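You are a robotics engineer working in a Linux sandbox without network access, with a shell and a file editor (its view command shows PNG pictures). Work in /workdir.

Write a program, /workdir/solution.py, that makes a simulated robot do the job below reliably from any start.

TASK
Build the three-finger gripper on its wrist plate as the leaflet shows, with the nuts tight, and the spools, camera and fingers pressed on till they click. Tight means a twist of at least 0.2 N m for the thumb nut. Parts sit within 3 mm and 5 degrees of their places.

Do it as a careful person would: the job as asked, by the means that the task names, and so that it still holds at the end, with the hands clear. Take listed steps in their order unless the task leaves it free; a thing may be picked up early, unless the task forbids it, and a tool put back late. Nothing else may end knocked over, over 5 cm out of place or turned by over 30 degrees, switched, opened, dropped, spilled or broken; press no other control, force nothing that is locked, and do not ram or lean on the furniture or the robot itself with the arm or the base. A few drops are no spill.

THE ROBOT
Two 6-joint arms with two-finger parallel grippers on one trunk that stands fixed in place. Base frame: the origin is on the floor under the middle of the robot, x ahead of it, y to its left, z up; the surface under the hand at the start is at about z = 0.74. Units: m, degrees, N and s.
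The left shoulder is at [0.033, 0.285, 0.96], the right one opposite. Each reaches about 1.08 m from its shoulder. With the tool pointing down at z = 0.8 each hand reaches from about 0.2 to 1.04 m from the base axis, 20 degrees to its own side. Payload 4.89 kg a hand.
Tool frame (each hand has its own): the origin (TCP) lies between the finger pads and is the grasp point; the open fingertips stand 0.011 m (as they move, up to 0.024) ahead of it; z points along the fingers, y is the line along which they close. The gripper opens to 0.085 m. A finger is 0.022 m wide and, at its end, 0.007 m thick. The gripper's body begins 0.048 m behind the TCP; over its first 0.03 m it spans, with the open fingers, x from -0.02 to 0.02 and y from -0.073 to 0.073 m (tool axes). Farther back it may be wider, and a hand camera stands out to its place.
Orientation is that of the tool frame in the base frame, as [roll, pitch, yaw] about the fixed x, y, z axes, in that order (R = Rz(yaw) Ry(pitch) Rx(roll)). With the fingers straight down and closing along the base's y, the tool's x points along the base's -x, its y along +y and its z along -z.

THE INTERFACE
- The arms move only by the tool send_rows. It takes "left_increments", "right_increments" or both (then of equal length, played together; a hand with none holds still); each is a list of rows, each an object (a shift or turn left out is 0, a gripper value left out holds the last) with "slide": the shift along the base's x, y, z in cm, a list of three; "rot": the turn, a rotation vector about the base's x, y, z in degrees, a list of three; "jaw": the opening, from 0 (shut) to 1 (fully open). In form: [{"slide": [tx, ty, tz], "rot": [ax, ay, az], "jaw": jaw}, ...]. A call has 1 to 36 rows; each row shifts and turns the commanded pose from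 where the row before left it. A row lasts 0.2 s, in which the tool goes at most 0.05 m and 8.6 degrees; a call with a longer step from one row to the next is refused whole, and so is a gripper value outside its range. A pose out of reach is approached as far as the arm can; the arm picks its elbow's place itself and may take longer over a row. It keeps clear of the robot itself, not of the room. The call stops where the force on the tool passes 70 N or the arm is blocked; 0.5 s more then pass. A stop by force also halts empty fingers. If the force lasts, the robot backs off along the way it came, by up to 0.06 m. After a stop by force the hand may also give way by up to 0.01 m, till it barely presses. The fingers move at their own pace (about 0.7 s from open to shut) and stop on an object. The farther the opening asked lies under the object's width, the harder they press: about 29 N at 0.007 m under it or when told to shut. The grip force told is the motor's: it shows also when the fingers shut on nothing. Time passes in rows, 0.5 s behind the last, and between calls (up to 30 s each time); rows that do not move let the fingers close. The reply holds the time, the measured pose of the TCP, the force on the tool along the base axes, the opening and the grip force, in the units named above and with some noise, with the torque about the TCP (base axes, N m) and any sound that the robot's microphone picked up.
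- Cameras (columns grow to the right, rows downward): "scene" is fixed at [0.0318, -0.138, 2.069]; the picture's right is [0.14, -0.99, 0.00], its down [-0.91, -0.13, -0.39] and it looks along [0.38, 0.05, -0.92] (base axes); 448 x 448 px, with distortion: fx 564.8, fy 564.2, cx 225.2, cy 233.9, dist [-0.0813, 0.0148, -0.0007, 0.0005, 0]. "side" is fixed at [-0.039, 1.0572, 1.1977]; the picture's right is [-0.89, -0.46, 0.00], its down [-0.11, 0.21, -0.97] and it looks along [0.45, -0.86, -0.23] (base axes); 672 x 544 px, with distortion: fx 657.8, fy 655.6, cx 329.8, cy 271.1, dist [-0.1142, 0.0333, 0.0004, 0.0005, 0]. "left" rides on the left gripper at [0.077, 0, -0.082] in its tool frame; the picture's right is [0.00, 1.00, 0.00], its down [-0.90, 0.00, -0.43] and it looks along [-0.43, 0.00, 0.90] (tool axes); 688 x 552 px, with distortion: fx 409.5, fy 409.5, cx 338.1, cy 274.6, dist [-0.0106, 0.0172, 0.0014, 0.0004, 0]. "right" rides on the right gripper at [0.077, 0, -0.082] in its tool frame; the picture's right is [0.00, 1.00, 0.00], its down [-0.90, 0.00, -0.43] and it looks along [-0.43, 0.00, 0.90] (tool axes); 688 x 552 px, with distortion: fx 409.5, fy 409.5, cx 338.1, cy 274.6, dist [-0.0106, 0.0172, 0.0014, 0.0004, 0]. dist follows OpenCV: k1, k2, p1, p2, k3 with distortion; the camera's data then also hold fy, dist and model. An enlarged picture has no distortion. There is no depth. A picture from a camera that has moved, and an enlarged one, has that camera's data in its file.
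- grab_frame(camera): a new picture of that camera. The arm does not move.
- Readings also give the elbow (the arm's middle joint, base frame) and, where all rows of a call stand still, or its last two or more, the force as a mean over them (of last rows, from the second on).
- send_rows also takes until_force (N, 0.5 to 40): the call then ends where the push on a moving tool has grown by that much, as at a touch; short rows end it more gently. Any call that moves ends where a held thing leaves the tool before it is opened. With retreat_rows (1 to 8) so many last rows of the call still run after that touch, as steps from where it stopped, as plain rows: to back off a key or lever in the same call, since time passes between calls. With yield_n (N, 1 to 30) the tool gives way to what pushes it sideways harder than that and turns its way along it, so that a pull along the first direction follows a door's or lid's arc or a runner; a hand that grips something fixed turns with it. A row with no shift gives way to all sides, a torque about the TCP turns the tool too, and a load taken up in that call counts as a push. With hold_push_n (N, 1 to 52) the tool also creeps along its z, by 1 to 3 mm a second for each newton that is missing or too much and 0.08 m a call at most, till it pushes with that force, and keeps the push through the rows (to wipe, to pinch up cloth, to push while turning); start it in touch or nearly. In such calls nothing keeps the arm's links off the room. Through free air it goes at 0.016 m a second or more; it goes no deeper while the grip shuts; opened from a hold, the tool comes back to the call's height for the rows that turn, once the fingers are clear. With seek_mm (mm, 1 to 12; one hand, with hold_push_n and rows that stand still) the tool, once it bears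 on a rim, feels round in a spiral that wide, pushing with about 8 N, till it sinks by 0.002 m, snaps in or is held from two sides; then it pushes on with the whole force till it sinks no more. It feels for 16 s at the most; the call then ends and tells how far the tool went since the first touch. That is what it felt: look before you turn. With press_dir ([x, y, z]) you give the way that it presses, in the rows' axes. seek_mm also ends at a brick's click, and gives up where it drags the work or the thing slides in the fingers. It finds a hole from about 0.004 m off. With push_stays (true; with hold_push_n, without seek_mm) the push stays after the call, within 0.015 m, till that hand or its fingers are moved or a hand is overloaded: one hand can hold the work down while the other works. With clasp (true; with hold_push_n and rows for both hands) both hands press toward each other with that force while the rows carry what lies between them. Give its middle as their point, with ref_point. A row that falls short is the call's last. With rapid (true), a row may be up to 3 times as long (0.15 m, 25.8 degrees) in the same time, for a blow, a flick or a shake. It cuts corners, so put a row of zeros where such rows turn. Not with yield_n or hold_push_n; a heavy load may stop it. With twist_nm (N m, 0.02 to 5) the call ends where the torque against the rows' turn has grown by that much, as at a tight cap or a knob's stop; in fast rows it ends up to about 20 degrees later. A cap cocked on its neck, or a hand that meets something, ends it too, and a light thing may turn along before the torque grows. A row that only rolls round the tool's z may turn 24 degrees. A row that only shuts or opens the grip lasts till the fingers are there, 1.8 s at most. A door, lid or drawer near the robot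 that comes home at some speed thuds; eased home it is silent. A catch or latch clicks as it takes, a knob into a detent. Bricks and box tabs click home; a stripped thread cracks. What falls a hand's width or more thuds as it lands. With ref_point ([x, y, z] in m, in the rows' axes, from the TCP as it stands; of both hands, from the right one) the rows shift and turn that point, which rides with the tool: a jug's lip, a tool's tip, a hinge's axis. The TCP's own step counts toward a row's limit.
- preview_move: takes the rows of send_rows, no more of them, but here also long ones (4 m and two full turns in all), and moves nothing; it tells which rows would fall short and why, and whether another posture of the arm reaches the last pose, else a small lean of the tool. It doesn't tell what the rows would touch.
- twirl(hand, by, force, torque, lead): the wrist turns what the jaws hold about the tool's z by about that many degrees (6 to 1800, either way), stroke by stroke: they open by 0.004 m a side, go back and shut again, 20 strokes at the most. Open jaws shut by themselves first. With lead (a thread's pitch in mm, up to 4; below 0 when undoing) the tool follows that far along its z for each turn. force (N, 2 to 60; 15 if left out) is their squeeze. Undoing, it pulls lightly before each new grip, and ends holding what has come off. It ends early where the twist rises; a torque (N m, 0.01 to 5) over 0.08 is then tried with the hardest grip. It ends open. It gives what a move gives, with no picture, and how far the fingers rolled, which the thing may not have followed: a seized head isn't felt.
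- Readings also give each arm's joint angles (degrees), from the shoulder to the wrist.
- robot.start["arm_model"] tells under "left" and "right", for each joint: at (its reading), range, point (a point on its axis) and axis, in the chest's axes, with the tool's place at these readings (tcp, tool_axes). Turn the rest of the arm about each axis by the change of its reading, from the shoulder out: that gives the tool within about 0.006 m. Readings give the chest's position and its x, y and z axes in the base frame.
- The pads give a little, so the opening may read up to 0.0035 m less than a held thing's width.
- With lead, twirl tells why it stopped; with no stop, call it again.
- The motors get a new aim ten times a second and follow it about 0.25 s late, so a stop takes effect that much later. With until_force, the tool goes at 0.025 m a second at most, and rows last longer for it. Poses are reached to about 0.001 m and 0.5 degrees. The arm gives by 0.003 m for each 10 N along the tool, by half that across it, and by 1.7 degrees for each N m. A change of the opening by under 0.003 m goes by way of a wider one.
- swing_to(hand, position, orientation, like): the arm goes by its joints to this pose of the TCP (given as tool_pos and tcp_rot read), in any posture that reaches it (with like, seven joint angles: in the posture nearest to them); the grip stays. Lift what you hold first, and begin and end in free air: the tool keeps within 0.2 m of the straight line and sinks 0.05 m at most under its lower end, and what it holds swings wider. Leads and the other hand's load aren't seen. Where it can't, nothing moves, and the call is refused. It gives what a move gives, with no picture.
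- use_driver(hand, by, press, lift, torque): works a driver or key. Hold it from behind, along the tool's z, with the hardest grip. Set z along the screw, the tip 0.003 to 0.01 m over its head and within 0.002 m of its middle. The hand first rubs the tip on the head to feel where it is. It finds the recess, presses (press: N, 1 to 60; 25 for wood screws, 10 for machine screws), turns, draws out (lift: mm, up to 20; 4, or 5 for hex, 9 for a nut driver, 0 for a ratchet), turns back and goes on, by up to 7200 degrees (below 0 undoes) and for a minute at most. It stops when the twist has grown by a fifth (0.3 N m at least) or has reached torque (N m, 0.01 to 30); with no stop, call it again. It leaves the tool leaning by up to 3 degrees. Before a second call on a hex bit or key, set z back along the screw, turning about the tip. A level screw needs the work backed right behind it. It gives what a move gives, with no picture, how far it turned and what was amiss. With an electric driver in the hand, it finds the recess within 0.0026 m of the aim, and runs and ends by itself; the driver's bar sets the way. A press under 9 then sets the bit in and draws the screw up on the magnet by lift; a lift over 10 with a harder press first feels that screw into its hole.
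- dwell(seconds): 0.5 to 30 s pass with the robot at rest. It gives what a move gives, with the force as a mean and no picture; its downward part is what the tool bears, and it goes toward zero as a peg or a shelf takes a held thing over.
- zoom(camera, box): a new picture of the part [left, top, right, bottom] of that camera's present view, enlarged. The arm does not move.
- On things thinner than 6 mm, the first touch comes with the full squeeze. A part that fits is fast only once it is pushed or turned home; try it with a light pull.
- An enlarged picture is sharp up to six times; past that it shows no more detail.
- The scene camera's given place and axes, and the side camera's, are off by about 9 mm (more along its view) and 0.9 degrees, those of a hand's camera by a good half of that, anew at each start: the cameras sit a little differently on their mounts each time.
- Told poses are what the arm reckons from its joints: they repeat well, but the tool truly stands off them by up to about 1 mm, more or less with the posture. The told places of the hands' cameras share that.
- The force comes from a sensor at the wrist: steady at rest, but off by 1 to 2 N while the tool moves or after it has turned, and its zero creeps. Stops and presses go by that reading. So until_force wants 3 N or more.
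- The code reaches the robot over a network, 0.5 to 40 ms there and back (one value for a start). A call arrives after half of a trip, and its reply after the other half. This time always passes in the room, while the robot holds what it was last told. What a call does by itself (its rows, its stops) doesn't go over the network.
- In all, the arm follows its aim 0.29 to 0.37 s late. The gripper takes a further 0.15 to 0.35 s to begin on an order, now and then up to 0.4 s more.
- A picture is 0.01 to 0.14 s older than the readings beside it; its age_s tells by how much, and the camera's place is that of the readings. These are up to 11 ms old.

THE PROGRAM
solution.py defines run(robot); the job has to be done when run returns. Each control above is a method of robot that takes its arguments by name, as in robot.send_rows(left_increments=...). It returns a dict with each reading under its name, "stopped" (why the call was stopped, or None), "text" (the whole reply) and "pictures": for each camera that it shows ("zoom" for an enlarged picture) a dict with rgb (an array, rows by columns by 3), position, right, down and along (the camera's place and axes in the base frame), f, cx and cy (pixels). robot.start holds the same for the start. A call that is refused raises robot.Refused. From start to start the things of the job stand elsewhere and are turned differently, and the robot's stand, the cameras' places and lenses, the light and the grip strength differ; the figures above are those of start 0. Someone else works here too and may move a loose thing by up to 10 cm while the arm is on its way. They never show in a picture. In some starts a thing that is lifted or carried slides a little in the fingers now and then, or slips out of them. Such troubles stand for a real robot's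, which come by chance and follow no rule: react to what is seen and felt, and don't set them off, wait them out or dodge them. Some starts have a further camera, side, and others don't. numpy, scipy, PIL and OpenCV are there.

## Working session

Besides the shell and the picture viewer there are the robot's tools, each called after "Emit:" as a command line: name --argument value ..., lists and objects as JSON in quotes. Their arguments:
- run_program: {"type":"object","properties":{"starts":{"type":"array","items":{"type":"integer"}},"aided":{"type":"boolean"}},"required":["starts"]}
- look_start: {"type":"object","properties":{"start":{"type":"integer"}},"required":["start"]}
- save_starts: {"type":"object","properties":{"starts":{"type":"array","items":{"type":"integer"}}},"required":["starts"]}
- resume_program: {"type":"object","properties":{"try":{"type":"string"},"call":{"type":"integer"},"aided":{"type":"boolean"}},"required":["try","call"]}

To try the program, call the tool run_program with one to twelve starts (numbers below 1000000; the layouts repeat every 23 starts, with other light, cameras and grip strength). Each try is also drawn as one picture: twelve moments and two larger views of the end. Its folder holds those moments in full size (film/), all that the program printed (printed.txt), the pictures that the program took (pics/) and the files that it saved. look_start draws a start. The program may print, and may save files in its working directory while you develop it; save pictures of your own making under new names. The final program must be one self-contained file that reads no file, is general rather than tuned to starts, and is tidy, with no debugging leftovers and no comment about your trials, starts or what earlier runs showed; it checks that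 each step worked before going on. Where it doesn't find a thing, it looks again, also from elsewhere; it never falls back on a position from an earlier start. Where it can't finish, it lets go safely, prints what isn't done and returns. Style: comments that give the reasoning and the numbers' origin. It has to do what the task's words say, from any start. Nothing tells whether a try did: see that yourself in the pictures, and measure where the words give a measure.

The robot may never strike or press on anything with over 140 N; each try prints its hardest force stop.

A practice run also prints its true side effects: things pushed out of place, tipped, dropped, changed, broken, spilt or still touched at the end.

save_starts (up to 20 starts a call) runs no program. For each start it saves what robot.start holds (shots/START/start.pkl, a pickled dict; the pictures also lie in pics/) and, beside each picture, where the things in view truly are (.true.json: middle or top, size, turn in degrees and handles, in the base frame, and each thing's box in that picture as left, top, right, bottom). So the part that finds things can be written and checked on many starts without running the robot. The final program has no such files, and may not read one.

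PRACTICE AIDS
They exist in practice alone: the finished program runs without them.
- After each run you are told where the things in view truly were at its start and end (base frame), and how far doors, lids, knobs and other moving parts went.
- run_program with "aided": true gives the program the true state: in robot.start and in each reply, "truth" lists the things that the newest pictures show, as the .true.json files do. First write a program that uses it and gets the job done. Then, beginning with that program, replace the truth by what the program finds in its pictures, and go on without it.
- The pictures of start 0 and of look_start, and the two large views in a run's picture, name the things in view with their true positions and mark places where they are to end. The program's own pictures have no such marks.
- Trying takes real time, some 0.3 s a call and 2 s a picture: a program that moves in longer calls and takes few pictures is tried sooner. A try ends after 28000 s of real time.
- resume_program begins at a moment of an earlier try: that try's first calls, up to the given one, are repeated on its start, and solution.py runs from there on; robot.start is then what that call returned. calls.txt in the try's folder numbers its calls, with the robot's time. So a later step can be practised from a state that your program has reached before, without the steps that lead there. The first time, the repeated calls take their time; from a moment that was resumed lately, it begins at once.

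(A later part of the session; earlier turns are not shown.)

```bash
cd /workdir && cat src/a_head.py src/b_geom.py src/c_parts.py
```

```text
"""Builds the three-finger gripper on its wrist plate, in the order of the leaflet.

The right hand assembles; the left one hands over what the right cannot reach. Every part is
found by its colour, located by fitting its edges to close pictures, measured again between the
fingers, fitted under force control and finally checked by height, sound and sight.

Lengths are in mm, angles in degrees and poses are 4 x 4 matrices in the base frame.
"""
import contextlib
import itertools
import re

import cv2
import numpy as np
from scipy import ndimage
from scipy.spatial import ConvexHull
from scipy.spatial.transform import Rotation


# ------------------------------------------------------------------------------------------------
# Poses and solids
# ------------------------------------------------------------------------------------------------

UP = np.array([0.0, 0.0, 1.0])
TABLE = 740.0               # the height of its top


def shift(x=0.0, y=0.0, z=0.0):
    pose = np.eye(4)
    pose[:3, 3] = x, y, z
    return pose


def turn(x=0.0, y=0.0, z=0.0):
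    """The turn by this rotation vector."""
    pose = np.eye(4)
    pose[:3, :3] = cv2.Rodrigues(np.radians([x, y, z]))[0]
    return pose


def inverse(pose):
    back = np.eye(4)
    back[:3, :3] = pose[:3, :3].T
    back[:3, 3] = -pose[:3, 3] @ pose[:3, :3]
    return back


def carry(pose, points):
    return np.asarray(points, float) @ pose[:3, :3].T + pose[:3, 3]


def nudged(pose, step, about=(0, 0, 0)):
    """The pose shifted by step[:3] and turned by step[3:] about a point of its own."""
    pivot = carry(pose, about)
    return shift(*(pivot + step[:3])) @ turn(*step[3:6]) @ shift(*-pivot) @ pose


def turn_between(a, b):
    return Rotation.from_matrix(b[:3, :3] @ a[:3, :3].T).as_rotvec(degrees=True)


def turn_onto(a, b):
    """The least turn that takes one direction to another."""
    axis = np.cross(a, b) + [0, 1e-12, 0]
    return axis / length(axis) * np.degrees(np.arctan2(length(axis), np.dot(a, b)))


def azimuth(vector):
    return np.degrees(np.arctan2(vector[1], vector[0]))


def near(a, b, distance, angle):
    return length((a - b)[:3, 3]) < distance and length(turn_between(a, b)) < angle


def heading(pose):
    return np.degrees(np.arctan2(-pose[0, 1], pose[1, 1]))


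def lean(pose):
    """How far the pose's z is from pointing up."""
    return np.degrees(np.arccos(np.clip(pose[2, 2], -1, 1)))


def wrap(angle):
    return (angle + 180) % 360 - 180


def length(vectors):
    return np.linalg.norm(vectors, axis=-1)


def ranked(trials):
    """Tuples that begin with a score, the best first."""
    return sorted(trials, key=lambda trial: -trial[0])


def circle(radius, at=(0, 0), corners=32):
    angles = np.arange(corners) * 2 * np.pi / corners
    return radius * np.c_[np.cos(angles), np.sin(angles)] + at


def oblong(width, depth, at=(0, 0)):
    return np.array([[-1, -1], [1, -1], [1, 1], [-1, 1]]) * [width / 2, depth / 2] + at


def rounded(outline, radius):
    """A convex outline, given anticlockwise, with its corners rounded."""
    outline, points = np.asarray(outline, float), []
    for before, corner, after in zip(np.roll(outline, 1, 0), outline, np.roll(outline, -1, 0)):
        first = np.arctan2(before[0] - corner[0], corner[1] - before[1])
        sweep = (np.arctan2(corner[0] - after[0], after[1] - corner[1]) - first) % (2 * np.pi)
        angles = first + sweep * np.linspace(0, 1, 5)
        spokes = radius * np.c_[np.cos(angles), np.sin(angles)]
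        points.append(corner - spokes[2] / np.cos(sweep / 2) + spokes)
    return np.vstack(points)


def layers(outline, *heights):
    return np.vstack([np.c_[outline, np.full(len(outline), z)] for z in heights])


def lathe(*profile, at=(0, 0)):
    """The points of a round solid, from pairs of radius and height."""
    return np.vstack([layers(circle(radius, at), z) for radius, z in profile])


def block(xs, ys, zs):
    return np.array(list(itertools.product(xs, ys, zs)), float)


class Shape:
    """A rigid thing: convex solids as (points, tone), and closed lines on its level faces as
    (points, +1 on a face that looks up or -1 on one that looks down)."""

    def __init__(self, solids, marks=(), spacing=1.5):
        self.solids, self.marks = solids, marks
        self.corners = np.vstack([points for points, _ in solids])
        self.middle = (self.corners.min(0) + self.corners.max(0)) / 2
        self.radius = length(self.corners - self.middle).max()
        self.height = self.corners[:, 2].max()
        self.planes, edges = [], []
        for points, _ in solids:
            hull = ConvexHull(points)
            self.planes.append(np.unique(hull.equations.round(5), axis=0))
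            normals = hull.equations[:, :3]
            for face, side in np.ndindex(hull.neighbors.shape):
                other = hull.neighbors[face, side]
                if face < other and normals[face] @ normals[other] < 0.9999:
                    ends = points[np.delete(hull.simplices[face], side)]
                    edges.append((*ends, normals[face], normals[other]))
        for points, facing in marks:
            edges += [(a, b, facing * UP, facing * UP)
                      for a, b in zip(points, np.roll(points, 1, 0))]
        samples = []
        for a, b, left, right in edges:
            count = max(1, round(length(b - a) / spacing))
            samples += [(a + (b - a) * (k + 0.5) / count, (b - a) / length(b - a), left, right)
                        for k in range(count)]
        self.points, self.tangents, self.left, self.right = np.array(samples).transpose(1, 0, 2)
        # Faces that meet at over 60 degrees are lit differently enough to show their edge.
        marked = (self.left == self.right).all(1)
        self.crease = marked | ((self.left * self.right).sum(1) < 0.5)
        # A mark may lie up to 1 mm deep in its face, at the foot of a chamfer, and still show.
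        self.proud = self.points + marked[:, None] * self.left

    def hides(self, eye, points, grown):
        """Which sight lines from the eye to the points pass through the solids."""
        hidden = np.zeros(len(points), bool)
        for planes in self.planes:
            start = planes[:, :3] @ eye + planes[:, 3] - grown
            rate = (points - eye) @ planes[:, :3].T + 1e-9
            crossing = -start / rate
            enters = np.where(rate < 0, crossing, 0).max(1)
            leaves = np.where(rate > 0, crossing, 1).min(1)
            hidden |= enters < np.minimum(leaves, 1)
        return hidden

    def edges_from(self, eye):
        """The numbers of the edge points that show from there: outlines, creases and marks."""
        left = ((eye - self.points) * self.left).sum(1) > 0
        right = ((eye - self.points) * self.right).sum(1) > 0
        shown = np.flatnonzero((left != right) | (left & self.crease))
        return shown[~self.hides(eye, self.proud[shown], -0.1)]

    def undersides(self):
        """The normals of the faces that it can lie on: those that its centre of mass is over."""
        centre = np.average([(points.min(0) + points.max(0)) / 2 for points, _ in self.solids], 0,
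                            [ConvexHull(points).volume for points, _ in self.solids])
        planes = np.unique(ConvexHull(self.corners).equations.round(5), axis=0)
        normals, offsets = planes[:, :3], planes[:, 3]
        feet = centre - normals * (normals @ centre + offsets)[:, None]
        return normals[(feet @ normals.T + offsets).max(1) < 0.01]

    def distance(self, points):
        """How far the points are outside (a little too low off the corners)."""
        return np.min([(points @ planes[:, :3].T + planes[:, 3]).max(-1)
                       for planes in self.planes], axis=0)


def gap(some, others, enough=30.0):
    """The least room between two lists of (shape, pose); below 0 where they overlap."""
    for (a, at), (b, bt) in itertools.product(some, others):
        a_in_b = inverse(bt) @ at
        if b.distance(carry(a_in_b, a.middle)) - a.radius < enough:
            enough = min(enough, b.distance(carry(a_in_b, a.points)).min(),
                         a.distance(carry(inverse(a_in_b), b.points[::2])).min())
    return enough


def in_sight(eye, points, things, grown=0.0):
    """Which of the points no (shape, pose) hides from the eye."""
    shown = np.ones(len(points), bool)
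    for shape, pose in things:
        back = inverse(pose)
        start, ends = carry(back, eye), carry(back, points)
        miss = length(np.cross(shape.middle - start, ends - start)) / length(ends - start)
        near = shown & (miss < shape.radius + grown)
        if near.any():
            shown[near] = ~shape.hides(start, ends[near], grown)
    return shown


def grounded(shape, pose):
    """The pose raised or lowered till the shape rests on the table."""
    return shift(z=TABLE - carry(pose, shape.corners)[:, 2].min()) @ pose


# ------------------------------------------------------------------------------------------------
# The robot's hand, as its data and its own camera show it
# ------------------------------------------------------------------------------------------------

DOWN = turn(y=180)          # fingers down, the hand's camera looking ahead
HAND_CAMERA = shift(77, 0, -81.3) @ turn(y=-25.48) @ turn(z=90)
FULL_OPENING = 85.0
PAD_GIVE = 0.3              # the pads stand this much wider than the opening reads


def tip_ahead(opening):
    """How far the robot's fingertips stand ahead of the TCP: each rides on a 57.5 mm link."""
    return np.sqrt(57.5 ** 2 - (opening / 2 - 5.7) ** 2) - 33.6


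def jaw_shapes():
    """One of the robot's fingers, from the middle of its pad's front edge; y points outward."""
    face = np.vstack([rounded(oblong(22, 60, (0, -30)), 4.5)[10:], [(-11, -37.4), (11, -37.4)]])
    rubber, pad = (np.vstack([np.insert(face, 1, y, axis=1) for y in ys])
                   for ys in ((0, 1.3), (1.3, 6.6)))
    back = np.vstack([block((-7.5, 7.5), (6.6, 12), [-6]),
                      block((-7.5, 7.5), (6.6, 13.8), (-13, -38))])
    knuckle = np.vstack([block((-13.5, 13.5), (1.5, 15), [-38]),
                         block((-13.5, 13.5), (1.5, 30), [-45]),
                         block((-19.5, 19.5), (1.5, 42), [-70])])
    solids = [(points, None) for points in (rubber, pad, back, knuckle)]
    return Shape(solids[:2]), Shape(solids, spacing=3)


PAD, JAW = jaw_shapes()
# The rest of the hand in the tool frame: its linkage, its body, the camera and the flange.
HAND = Shape([(block((-20, 20), (-73, 73), (-90, -45)), None),
              (block((-56, 38), (-45, 45), (-145, -78)), None),
              (block((38, 104), (-20, 20), (-135, -74)), None),
              (block((-42, 42), (-42, 42), (-200, -145)), None)], spacing=8)


def jaw_bodies(tool, opening):
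    return [(JAW, tool @ turn(z=side) @ shift(0, opening / 2, tip_ahead(opening)))
            for side in (0, 180)]


def hand_room(tool, opening, things, enough):
    """The least room between the hand and the things. Its bulky part is known only roughly, and
    gets a margin."""
    return min(gap(jaw_bodies(tool, opening), things, enough),
               gap([(HAND, tool)], things, enough + 5) - 5)


# ------------------------------------------------------------------------------------------------
# The kit. All sizes were measured on the parts, in enlarged pictures from several sides.
# ------------------------------------------------------------------------------------------------

# Both plates have this outline; y runs from the straight edge to the single stud.
OUTLINE = rounded([(-70, -45), (70, -45), (70, 30), (30, 68), (-30, 68), (-70, 30)], 12)
STUDS = [(0, 53), (-56, -28), (56, -28)]
POCKETS = [(0, 0), (-31, 0), (31, 0)]
BOSS = (0, 4)
SOCKETS = [(0, -31), (-36, 28), (36, 28)]           # the wide one, for the thumb, comes first
SHAFT = (0, 9)
SERVO_OUTLINE = np.array([(-10, -20), (10, -20), (10, 15), (5, 20), (-5, 20), (-10, 15)])
RACK_SLOTS = [(60, 0), (0, 0), (-58, 0)]
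RACK_FLOOR = 4.0

# Heights on the wrist plate, from the table.
PLATE_TOP = 28.0
STUD_TOP = 89.4


def bore(radius, top, chamfer=0.8):
    return [(layers(circle(radius + chamfer - depth), z - way * depth), way)
            for z, way in ((top, 1), (0, -1)) for depth in {0, chamfer}]


# Bare metal ("steel") is pale where it faces the ceiling and mirrors its surroundings elsewhere.
WRIST = Shape([(layers(OUTLINE, 12.4, PLATE_TOP - 0.4), "dark")]        # less its bevels
              + [(lathe((4, PLATE_TOP - 0.4), (4, STUD_TOP - 3), (3, STUD_TOP), at=at), None)
                 for at in STUDS])
CLAMPED_WRIST = Shape(WRIST.solids
                      + [(layers(oblong(24, 24, (x, 0)), 0, 3), "pale") for x in (-86, 86)]
                      + [(layers(oblong(150, 52), 0, 12), None)])
RACK = Shape([(layers(rounded(oblong(166, 40), 5), 0, 14), "pale"),
              (layers(oblong(214, 24), 0, 5), None)])
# The leaflet is an A3 board that leans back on a prop.
LEAFLET = Shape([(np.vstack([block((-210, 210), [y], [z])
                             for y, z in ((0, 0), (140, 262), (190, 0))]), "pale")], spacing=6)

SERVO = Shape([(np.vstack([layers(SERVO_OUTLINE * [0.9, 0.95], 0),
                           layers(SERVO_OUTLINE, 1, 26)]), "blue"),
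               (np.vstack([layers(SERVO_OUTLINE, 26, 35.1),
                           layers(SERVO_OUTLINE * [0.92, 0.96], 36)]), "dark"),
               (lathe((3, 36), (3, 44.2), (2.2, 45), at=SHAFT), "gold")])
SPOOL = Shape([(lathe((11.5, 0), (12, 0.5), (12, 3.2)), "steel"),
               (lathe((11.8, 3.2), (11.8, 9.1)), None),
               (lathe((12, 9.1), (12, 12)), "steel")], bore(3.15, 12))
PILLAR = Shape([(lathe((8.6, 0), (9, 0.4), (9, 41.5), (8.2, 42)), "steel")], bore(4.5, 42))
PALM = Shape([(layers(OUTLINE, 0, 6), "dark"), (lathe((12, 6), (12, 25.7), at=BOSS), "dark")]
             + [(layers(rounded(oblong(width, 22, at), 3), 6, 15.8), "rim")
                for at, width in zip(SOCKETS, (34, 28, 28))],
             [(layers(circle(4.75, at), z), way) for at in STUDS for z, way in ((6, 1), (0, -1))])
NUT = Shape([(lathe((8, 0), (9, 1), (9, 10)), "gold"), (lathe((12.8, 10), (12.8, 22)), "gold")],
            bore(4.6, 22, 0))
CAMERA = Shape([(lathe((14.3, 0), (15.4, 1.1), (15.4, 13.1), (15, 14.6), (14, 15.6), (12.5, 16)),
                 "teal")], [(layers(circle(7), 16), 1), (layers(circle(12), 0), -1)])
TIP = Shape([(lathe((8.8, 0), (9.5, 0.7), (9.5, 21.2), (9.1, 22.8), (8, 23.9), (6.4, 24.3)),
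              "dark")], [(layers(circle(5.5), 0), -1)])


def finger_shape(width):
    """A finger as it stands, with its knee toward +y."""
    foot = np.array([(3 - width / 2, -6), (width / 2 - 3, -6), (width / 2, 6), (-width / 2, 6)])
    root, knee, end = (layers(oblong(width - 0.3, depth, (0, y)), z)
                       for depth, y, z in ((13.6, 0, 10.5), (15.6, 6.5, 46.2), (13.8, 0, 77.8)))
    return Shape([(layers(foot, 0, 10.5), "red"), (np.vstack([root, knee]), "red"),
                  (np.vstack([knee, end]), "red"), (lathe((5, 77.8), (5, 90.3), (4, 91.3)), "red")])


FINGER, THUMB = finger_shape(18), finger_shape(24)
FULL_RACK = Shape(RACK.solids + [(layers(oblong(18, 14, at), 14, 82), "red") for at in RACK_SLOTS])


class Kind:
    """A kind of part, and how it is found, held and fitted.

    tone, area: its main colour from above, and how many mm2 of that may show as it stands
    sides: (turn of the jaws about its z, its width between them); a round part takes any turn
    waist: the heights between which it has that width
    hold: where the robot's fingertips lie to fit it, in the part's own frame
    sinks: how far it goes from the first touch to its seat
    joint: what keeps it there: "weight", "friction", "catch" or "thread"
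    """

    def __init__(self, name, shape, tone, area, sides, waist, hold, sinks, joint):
        self.name, self.shape, self.tone, self.area = name, shape, tone, area
        self.hold, self.sinks, self.joint = hold, sinks, joint
        # Seen from the side, a servo's blue case tells it from the dark plates.
        self.side_tone = "blue" if shape is SERVO else tone
        self.reversible = shape in (SPOOL, PILLAR)
        self.round = np.isscalar(sides)
        sides = [(yaw, sides) for yaw in range(0, 360, 15)] if self.round else sides
        # Grips from above: the tool's pose in the part's frame, and the width.
        self.grips = [(shift(*hold) @ turn(z=yaw) @ shift(z=tip_ahead(width)) @ DOWN, width)
                      for yaw, width in sides]
        # Where else it can be pinched: a frame whose z runs along the waist and whose y goes from
        # pad to pad, the width, and the waist's length.
        self.pinches = [(shift(*hold[:2], np.mean(waist)) @ turn(z=yaw), width, np.ptp(waist))
                        for yaw, width in sides]
        self.undersides = shape.undersides()
        if tone == "red":           # across a finger's lower link, which leans by about 9 degrees
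            self.pinches += [(shift(0, 3.2, 28) @ turn(x=-9) @ turn(z=yaw), 14.4, 24)
                             for yaw in (0, 180)]
        if self.round:              # end to end, for one that has rolled up against something
            self.pinches += [(shift(*shape.middle) @ turn(x=angle), shape.height, 12)
                             for angle in (90, -90)]
            self.undersides = [np.array([np.sqrt(1 - z ** 2), 0, z])
                               for z in np.unique(self.undersides[:, 2].round(2))]

    def rests(self, grip):
        """Poses on the table that the part can be left in with this grip, the most upright first."""
        sides = self.undersides
        if self.round:
            way = grip[:3, 2] if abs(grip[2, 1]) > 0.7 else np.cross(grip[:3, 1], UP)
            sides = np.vstack([carry(turn(z=azimuth(way) + flip), sides) for flip in (0, 180)])
        rests = [turn(*turn_onto(side, -UP)) for side in sides if abs(side @ grip[:3, 1]) < 0.25]
        return [grounded(self.shape, rest) for rest in sorted(rests, key=lean)]


KINDS = {kind.name: kind for kind in (
    # Turned any other way on the palm's boss, the jaws would meet its sockets.
    Kind("palm plate", PALM, "dark", (5000, 22000), [(90, 24), (270, 24)],
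         (17, 25), (*BOSS, 12), 20, "weight"),
    Kind("servo", SERVO, "dark", (450, 4000), [(90, 20), (270, 20), (0, 40), (180, 40)],
         (1, 35), (0, 0, 18), 10, "weight"),
    Kind("finger tip", TIP, "dark", (180, 1400), 19, (1, 21), (0, 0, 5), 13, "friction"),
    Kind("thumb nut", NUT, "gold", (250, 1600), 25.5, (10, 22), (0, 0, 11), 13, "thread"),
    Kind("camera", CAMERA, "teal", (300, 1400), 31, (1, 13), (0, 0, 2.5), 8, "catch"),
    Kind("spool", SPOOL, "pale", (250, 900), 24, (0, 12), (0, 0, 2), 9, "catch"),
    Kind("pillar", PILLAR, "pale", (80, 1000), 18, (0, 42), (0, 0, 22), 62, "weight"),
    Kind("thumb", THUMB, "red", (0, 0), [(90, 24), (270, 24)], (14, 74), (0, 3, 44), 10, "catch"),
    Kind("finger", FINGER, "red", (0, 0), [(90, 18), (270, 18)], (14, 74), (0, 3, 44), 10, "catch"))}

# The leaflet's steps: the kind of part, the number of the step whose part carries it (None for
# the wrist plate), and its seat on that.
PALM_LEVEL = PLATE_TOP + PILLAR.height
STEPS = ([("servo", None, shift(*pocket, 18)) for pocket in POCKETS]
         + [("spool", servo, shift(*SHAFT, 36)) for servo in (0, 1, 2)]
         + [("pillar", None, shift(*stud, PLATE_TOP)) for stud in STUDS]
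         + [("palm plate", None, shift(z=PALM_LEVEL))]
         + [("thumb nut", None, shift(*stud, PALM_LEVEL + 6)) for stud in STUDS]
         + [("camera", 9, shift(*BOSS, 18)), ("thumb", 9, shift(*SOCKETS[0], 6) @ turn(z=180))]
         + [("finger", 9, shift(*socket, 6)) for socket in SOCKETS[1:]]
         + [("finger tip", finger, shift(z=78)) for finger in (14, 15, 16)])
```

```bash
cd /workdir && cat src/d_match.py src/e_find.py
```

```text
# ------------------------------------------------------------------------------------------------
# Pictures, and fitting shapes to their edges
# ------------------------------------------------------------------------------------------------

def sample(image, pixels):
    """The image between its pixels; pixels is (rows, columns, 2)."""
    pixels = np.asarray(pixels, np.float32)
    return cv2.remap(image, pixels[..., 0], pixels[..., 1], cv2.INTER_LINEAR,
                     borderMode=cv2.BORDER_REPLICATE)


class Picture:
    """An enlarged (so undistorted) picture. Its camera stands off the told pose by `mount`."""

    def __init__(self, data, mount=np.eye(4), error=0.0):
        self.rgb = np.asarray(data["rgb"], np.float32)
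        self.size = np.array(self.rgb.shape[1::-1])
        self.focal = data["f"]
        self.centre = np.array([data["cx"], data["cy"]]) - 0.5
        self.told = shift(*1000 * np.array(data["position"]) + error)
        axes = np.array([data["right"], data["down"], data["along"]]).T
        self.told[:3, :3] = Rotation.from_matrix(axes).as_matrix()
        self.pose = self.told @ mount
        self.smooth = cv2.GaussianBlur(self.rgb, (0, 0), 1.1)
        self.slopes = [cv2.Sobel(self.smooth, cv2.CV_32F, *way) / 8 for way in ((1, 0), (0, 1))]
        # Most of a picture is plain, so its median slope is the grain.
        self.grain = max(0.3, np.median(length(self.slopes[0][::4, ::4])))
        self.jaws = []

    def pixels(self, seen):
        """Where points, given in the camera's frame, show."""
        return seen[..., :2] / np.maximum(seen[..., 2:], 1) * self.focal + self.centre

    def project(self, points):
        return self.pixels(carry(inverse(self.pose), points))

    def locate(self, pixels, z):
        """The points at height z that show at these pixels."""
        flat = (np.asarray(pixels, float) - self.centre) / self.focal
        rays = np.insert(flat, 2, 1, axis=-1) @ self.pose[:3, :3].T
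        return self.pose[:3, 3] + rays * (z - self.pose[2, 3]) / np.minimum(rays[..., 2:], -0.01)

    def contains(self, pixels, border=4):
        return ((pixels > border) & (pixels < self.size - 1 - border)).all(-1)

    def shows(self, points, cover, grown=0.8):
        """Which points are in the frame and behind neither the jaws nor the covering things."""
        return (self.contains(self.project(points))
                & in_sight(self.pose[:3, 3], points, self.jaws + list(cover), grown))

    def contrast(self, pixels, normals):
        """The colour's slope across an edge, at (edge points, trial places, 2)."""
        return length(sum(sample(slope, pixels) * normals[:, k, None, None]
                          for k, slope in enumerate(self.slopes)))

    def trust(self, contrast):
        """From 0 for grain to 1 for a clear edge; the strongest edges count no more than that."""
        return contrast ** 2 / (contrast ** 2 + (3.5 * self.grain) ** 2)


class Outline:
    """The edges of one shape in one picture, and where the picture has edges near them."""

    def __init__(self, picture, shape, pose, cover=()):
        self.picture = picture
        shown = shape.edges_from(carry(inverse(pose), picture.pose[:3, 3]))
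        free = picture.shows(carry(pose, shape.points[shown]), cover)
        self.share = free.mean()
        self.points, self.tangents = shape.points[shown[free]], shape.tangents[shown[free]]
        seen = carry(inverse(picture.pose) @ pose, self.points)
        self.at = picture.pixels(seen)
        along = picture.project(carry(pose, self.points + 0.1 * self.tangents)) - self.at
        self.normals = along[:, ::-1] * [1, -1] / (length(along)[:, None] + 1e-9)
        self.scale = picture.focal / max(carry(inverse(picture.pose) @ pose, shape.middle)[2], 1)
        self.found, self.weights = self.at, np.zeros(len(self.at))

    def slide(self, reach):
        """Shifts the whole outline to where it lies on the most edges."""
        steps = np.arange(-reach * self.scale, reach * self.scale, max(1.5, reach * self.scale / 25))
        trials = np.array(list(itertools.product(steps, steps)))
        some = slice(None, None, 1 + len(self.at) // 150)
        contrast = self.picture.contrast(self.at[some, None] + trials, self.normals[some])
        score = np.log1p(contrast / (3.5 * self.picture.grain)).mean(0)
        score *= 1 - 0.1 * (length(trials) / (reach * self.scale)) ** 2
        self.found, self.weights = self.at + trials[score.argmax()], np.ones(len(self.at))

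    def snap(self, reach):
        """Finds, across the outline at each point, the best edge within reach."""
        span = max(2.5, reach * self.scale)
        steps = np.arange(-np.ceil(span) - 1, np.ceil(span) + 2)
        trials = self.at[:, None] + steps[:, None] * self.normals[:, None]
        contrast = self.picture.contrast(trials, self.normals)
        before, here, after = contrast[:, :-2], contrast[:, 1:-1], contrast[:, 2:]
        peaks = here * ((here >= before) & (here > after))
        best = (np.sqrt(peaks) * np.exp(-0.5 * (steps[1:-1] / span) ** 2)).argmax(1)
        pick = np.arange(len(best)), best
        bend = np.minimum(before[pick] - 2 * here[pick] + after[pick], -1e-6)
        offset = steps[1:-1][best] + np.clip((before[pick] - after[pick]) / (2 * bend), -1, 1)
        self.found = self.at + offset[:, None] * self.normals
        self.weights = self.picture.trust(peaks[pick])

    def misses(self, pose):
        """How far, in mm, the shape at this pose is from the edges found."""
        now = self.picture.project(carry(pose, self.points))
        return ((now - self.found) * self.normals).sum(1) / self.scale

    def support(self):
        """The share of the outline that lies on an edge of the picture."""
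        if len(self.at) < 8:
            return 0.0
        self.snap(0.6)
        off = length(self.found - self.at) / max(1.2, 0.45 * self.scale)
        return float(np.mean(self.weights / (1 + off ** 4)))


def adjust(sights, spread, search, reaches=(1.5, 0.8, 0.5), numbers=0.0):
    """Finds the numbers that put shapes on their pictures' edges.

    sights(numbers) lists (picture, shape, pose, cover); `spread` is how far from 0 each number
    is expected to be, and `search` how far off the shapes may show at first.
    """
    spread = np.asarray(spread, float)
    free = np.flatnonzero(spread)
    numbers = numbers + np.zeros(len(spread))
    for stage, reach in enumerate((search,) + tuple(reaches)):
        if not reach:
            continue
        outlines = [Outline(*sight) for sight in sights(numbers)]
        for outline in outlines:
            if len(outline.at):
                outline.snap(reach) if stage else outline.slide(reach)

        def misses(trial):
            return np.concatenate([outline.misses(sight[2])
                                   for outline, sight in zip(outlines, sights(trial))])

        # Neighbouring points err alike, so an outline counts as at most 60 readings. They are
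        # good to 0.15 mm in the end, and worse while wrong edges are within reach.
        error = 0.6 * (reach - 0.25) if stage else 0.1 * reach
        trust = np.concatenate([o.weights * 60 / max(60, len(o.at)) for o in outlines]) / error ** 2
        miss = misses(numbers)
        slopes = np.array([(misses(numbers + 0.01 * spread * (np.arange(len(spread)) == k)) - miss)
                           / 0.01 for k in free]).T
        step = np.zeros(len(free))
        for _ in range(5):
            weighted = slopes.T * trust / (1 + ((miss + slopes @ step) / (0.4 * reach)) ** 2)
            step = np.linalg.solve(weighted @ slopes + np.eye(len(free)),
                                   -weighted @ miss - numbers[free] / spread[free])
        numbers[free] += step * spread[free]
    return numbers


def fit(pictures, shape, pose, spread, search, cover=(), about=None, **options):
    """The pose near the given one that suits the pictures best, and its support in them."""
    about = shape.middle if about is None else about
    step = adjust(lambda s: [(p, shape, nudged(pose, s, about), cover) for p in pictures],
                  spread, search, **options)
    pose = nudged(pose, step, about)
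    return pose, np.mean([Outline(p, shape, pose, cover).support() for p in pictures])


# ------------------------------------------------------------------------------------------------
# Finding things by their colours
# ------------------------------------------------------------------------------------------------

PAINTS = ("dark", "gold", "red", "blue", "teal")     # tones that look alike from all sides


def ramp(values, none, full):
    return np.clip((values - none) / (full - none), 0, 1).astype(np.float32)


def table_colour(picture):
    """The commonest warm colour: the bare wood. Colours are judged against it, which takes out
    the light and the camera's cast."""
    rgb = picture.smooth[::3, ::3].reshape(-1, 3) + 4
    red, blue = np.log(rgb[:, 0] / rgb[:, 1]), np.log(rgb[:, 2] / rgb[:, 1])
    warm = (rgb[:, 1] > 50) & (red - blue > 0.2) & (red - blue < 0.8) & (abs(red - 0.1) < 0.2)
    if warm.mean() < 0.03:
        return None
    counts, edges = np.histogram(blue[warm], 45, (-0.7, 0.2))
    mode = edges[ndimage.gaussian_filter1d(counts * 1.0, 1).argmax()] + 0.01
    return np.median(rgb[warm & (abs(blue - mode) < 0.05)], axis=0)


def tone_maps(picture, wood):
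    """For each tone, how well each pixel has it, from 0 to 1."""
    relative = (picture.smooth + 4) / wood
    red, blue = (np.log(relative[..., k] / relative[..., 1]) for k in (0, 2))
    light = relative.mean(2)
    bare = ramp(abs(red), 0.12, 0.07) * ramp(blue, 0.13, 0.08) * ramp(blue, -0.22, -0.14)
    # The lamps light the table unevenly, so brightness is set against the wood nearby.
    lit = (bare * (light > 0.6))[::8, ::8] + 1e-4
    nearby = ndimage.gaussian_filter(lit * (light[::8, ::8] - 1) * (lit > 0.01), 8)
    light = light / cv2.resize(1 + nearby / ndimage.gaussian_filter(lit, 8), tuple(picture.size))
    plain = ramp(abs(red + 0.08), 0.3, 0.2)
    return {"any": 1 - bare * ramp(light, 0.42, 0.52),
            "dark": ramp(light - 0.4 * blue.clip(0, 0.3), 0.52, 0.4) * plain * ramp(blue, -0.4, -0.25),
            "pale": ramp(light, 0.5, 0.62) * ramp(blue, 0.07, 0.15) * ramp(blue, 0.7, 0.55) * plain,
            "gold": ramp(blue, -0.2, -0.4) * ramp(red, -0.04, 0.03) * ramp(red, 0.6, 0.45),
            "red": ramp(red, 0.35, 0.55) * ramp(blue, -0.2, -0.05),
            "blue": ramp(blue - 0.3 * (light - 0.6).clip(0), 0.29, 0.37),
            "teal": ramp(red, -0.35, -0.55) * ramp(blue, 0.6, 0.45) * ramp(blue, 0, 0.1)}


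def fill(canvas, pixels, value):
    hull = cv2.convexHull(np.round(pixels * 16).astype(np.int32))
    cv2.fillConvexPoly(canvas, hull, value, shift=4)


def paint(picture, shape, pose):
    """How the shape would look: the corner of its patch in the picture, and masks for its tones,
    for its holes and for a halo round it."""
    scale = picture.focal / length(carry(pose, shape.middle) - picture.pose[:3, 3])
    gap, halo = 1 + round(scale), 4 + round(3 * scale)
    extent = picture.project(carry(pose, shape.corners)).clip(-300, picture.size + 300)
    corner = np.floor(extent.min(0)).astype(int) - halo
    canvas = np.zeros((np.ceil(extent.max(0)).astype(int) + halo + 1 - corner)[::-1], np.uint8)
    tones = ("", None, "hole", "pale") + PAINTS
    placed = [(carry(pose, points), tone) for points, tone in shape.solids]
    upright = abs(pose[2, 2]) > 0.7
    top = max(points[:, 2].max() for points, _ in placed)
    for points, tone in sorted(placed, key=lambda solid: solid[0][:, 2].max() if upright
                               else -length(solid[0].mean(0) - picture.pose[:3, 3])):
        colour = tone if tone in tones else "pale" if tone == "steel" and not upright else None
        fill(canvas, picture.project(points) - corner, tones.index(colour))
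        upper = points[points[:, 2] > (top if tone == "steel" else points[:, 2].max()) - 2]
        if tone in ("steel", "rim") and len(upper):
            fill(canvas, picture.project(upper) - corner, tones.index("pale"))
            if tone == "rim":
                fill(canvas, picture.project(0.7 * upper + 0.3 * upper.mean(0)) - corner, 1)
    for points, facing in shape.marks:
        if facing * pose[2, 2] > 0.7 and shape.solids[0][1] == "steel":
            fill(canvas, picture.project(carry(pose, points)) - corner, tones.index("hole"))
    away = cv2.distanceTransform((canvas == 0).astype(np.uint8), cv2.DIST_L2, 3)
    masks = {tone: canvas == k for k, tone in enumerate(tones) if tone}
    masks["halo"] = (away > gap) & (away <= halo)
    # A sliver is lost in the lens's blur.
    return corner, {tone: mask.astype(np.float32) for tone, mask in masks.items()
                    if ndimage.binary_erosion(mask).any()}


class Tones:
    """A picture's tones, less what things already known account for. Where a tone is `sought`,
    known things of other tones hide only what lies lower than they do."""

    def __init__(self, picture, wood, known=(), sought=None):
        self.picture, self.sought = picture, sought
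        self.maps = tone_maps(picture, wood)
        self.floor = np.full(picture.rgb.shape[:2], TABLE, np.float32)  # what is above this shows
        self.cover = []
        for body in picture.jaws + list(known):
            self.explain(*body)

    def explain(self, shape, pose):
        self.cover.append((shape, pose))
        for points, tone in shape.solids:
            seen = carry(inverse(self.picture.pose) @ pose, points)
            front, back = seen[seen[:, 2] > 20], seen[seen[:, 2] <= 20, None]
            if len(front):          # a solid that reaches behind the camera is cut off before it
                cut = front + (back - front) * ((20 - front[:, 2:]) / (back - front)[..., 2:])
                seen = np.vstack([front, *cut])
                distinct = self.sought not in (None, tone) and tone in PAINTS
                covered = np.zeros_like(self.floor)
                fill(covered, self.picture.pixels(seen),
                     carry(pose, points)[:, 2].max() if distinct else 1e4)
                self.floor = np.maximum(self.floor, cv2.dilate(covered, np.ones((5, 5))))

    def spots(self, tone, height, least=60):
        """The patches of a tone, taken to lie that high over what is under them: each one's
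        middle, radius and area, the largest first."""
        _, labels, boxes, middles = cv2.connectedComponentsWithStats(
            ((self.maps[tone] > 0.5) & (self.floor < 1e4)).astype(np.uint8))
        spots = []
        for label in np.flatnonzero(boxes[:, 4] > 20)[1:]:
            z = np.median(self.floor[labels == label]) + height
            point = self.picture.locate(middles[label], z)
            scale = self.picture.focal / carry(inverse(self.picture.pose), point)[2]
            spots.append((point, boxes[label, 2:4].max() / 2 / scale, boxes[label, 4] / scale ** 2))
        return sorted((spot for spot in spots if spot[2] > least), key=lambda spot: -spot[2])

    def compare(self, shape, pose, tone, reach=0.0):
        """How well the shape's colours suit the picture, from 0 to 1, at the best place within
        reach, and its pose there. `tone` is its main one, which holes and halo must lack."""
        corner, masks = paint(self.picture, shape, pose)
        if tone not in masks:
            return 0.0, pose
        middle = carry(pose, shape.middle)
        span = round(reach * self.picture.focal / length(middle - self.picture.pose[:3, 3]))
        size = np.array(masks[tone].shape[::-1]) + 2 * span

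        def window(image):
            offset = np.float32([[1, 0, span - corner[0]], [0, 1, span - corner[1]]])
            return cv2.warpAffine(image, offset, tuple(size), flags=cv2.INTER_NEAREST)

        floor = window(self.floor)
        opening = ((floor > 0) & (floor < max(middle[2], TABLE + 1))).astype(np.float32)
        total, weights = 0.0, 0.0
        for name, mask in masks.items():
            if name == "blue" != tone:      # from above, the blue sides are too dim to tell
                name = "any"
            has = window(self.maps[name]) if name in self.maps else 1 - window(self.maps[tone])
            agrees, shown = (cv2.matchTemplate(image * opening, mask / mask.sum(), cv2.TM_CCORR)
                             for image in (has, 1))
            # What is hidden tells nothing, but the main tone has to be seen.
            doubt = 0.5 * (1 - shown) if name == tone else 0.02
            share = (agrees + (0.2 if name == tone else 0.6) * doubt) / (shown + doubt)
            weight = 2 if name == tone else 0.5 if name == "hole" else 1
            total, weights = total + weight * np.log(share.clip(0.02, 1)), weights + weight
        row, column = np.unravel_index(total.argmax(), total.shape)
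        pixel = self.picture.project(middle) + [column - span, row - span]
        moved = self.picture.locate(pixel, middle[2]) - middle
        return float(np.exp(total.max() / weights)), shift(*moved) @ pose

    def best(self, shape, tone, spot, reach, step):
        """The scores and poses of the shape standing near a spot, at all headings, best first."""
        trials = [shift(*spot[:2], TABLE) @ turn(z=angle) @ shift(*-shape.middle[:2])
                  for angle in np.arange(0, 360, step)]
        return ranked(self.compare(shape, pose, tone, reach) for pose in trials)
```

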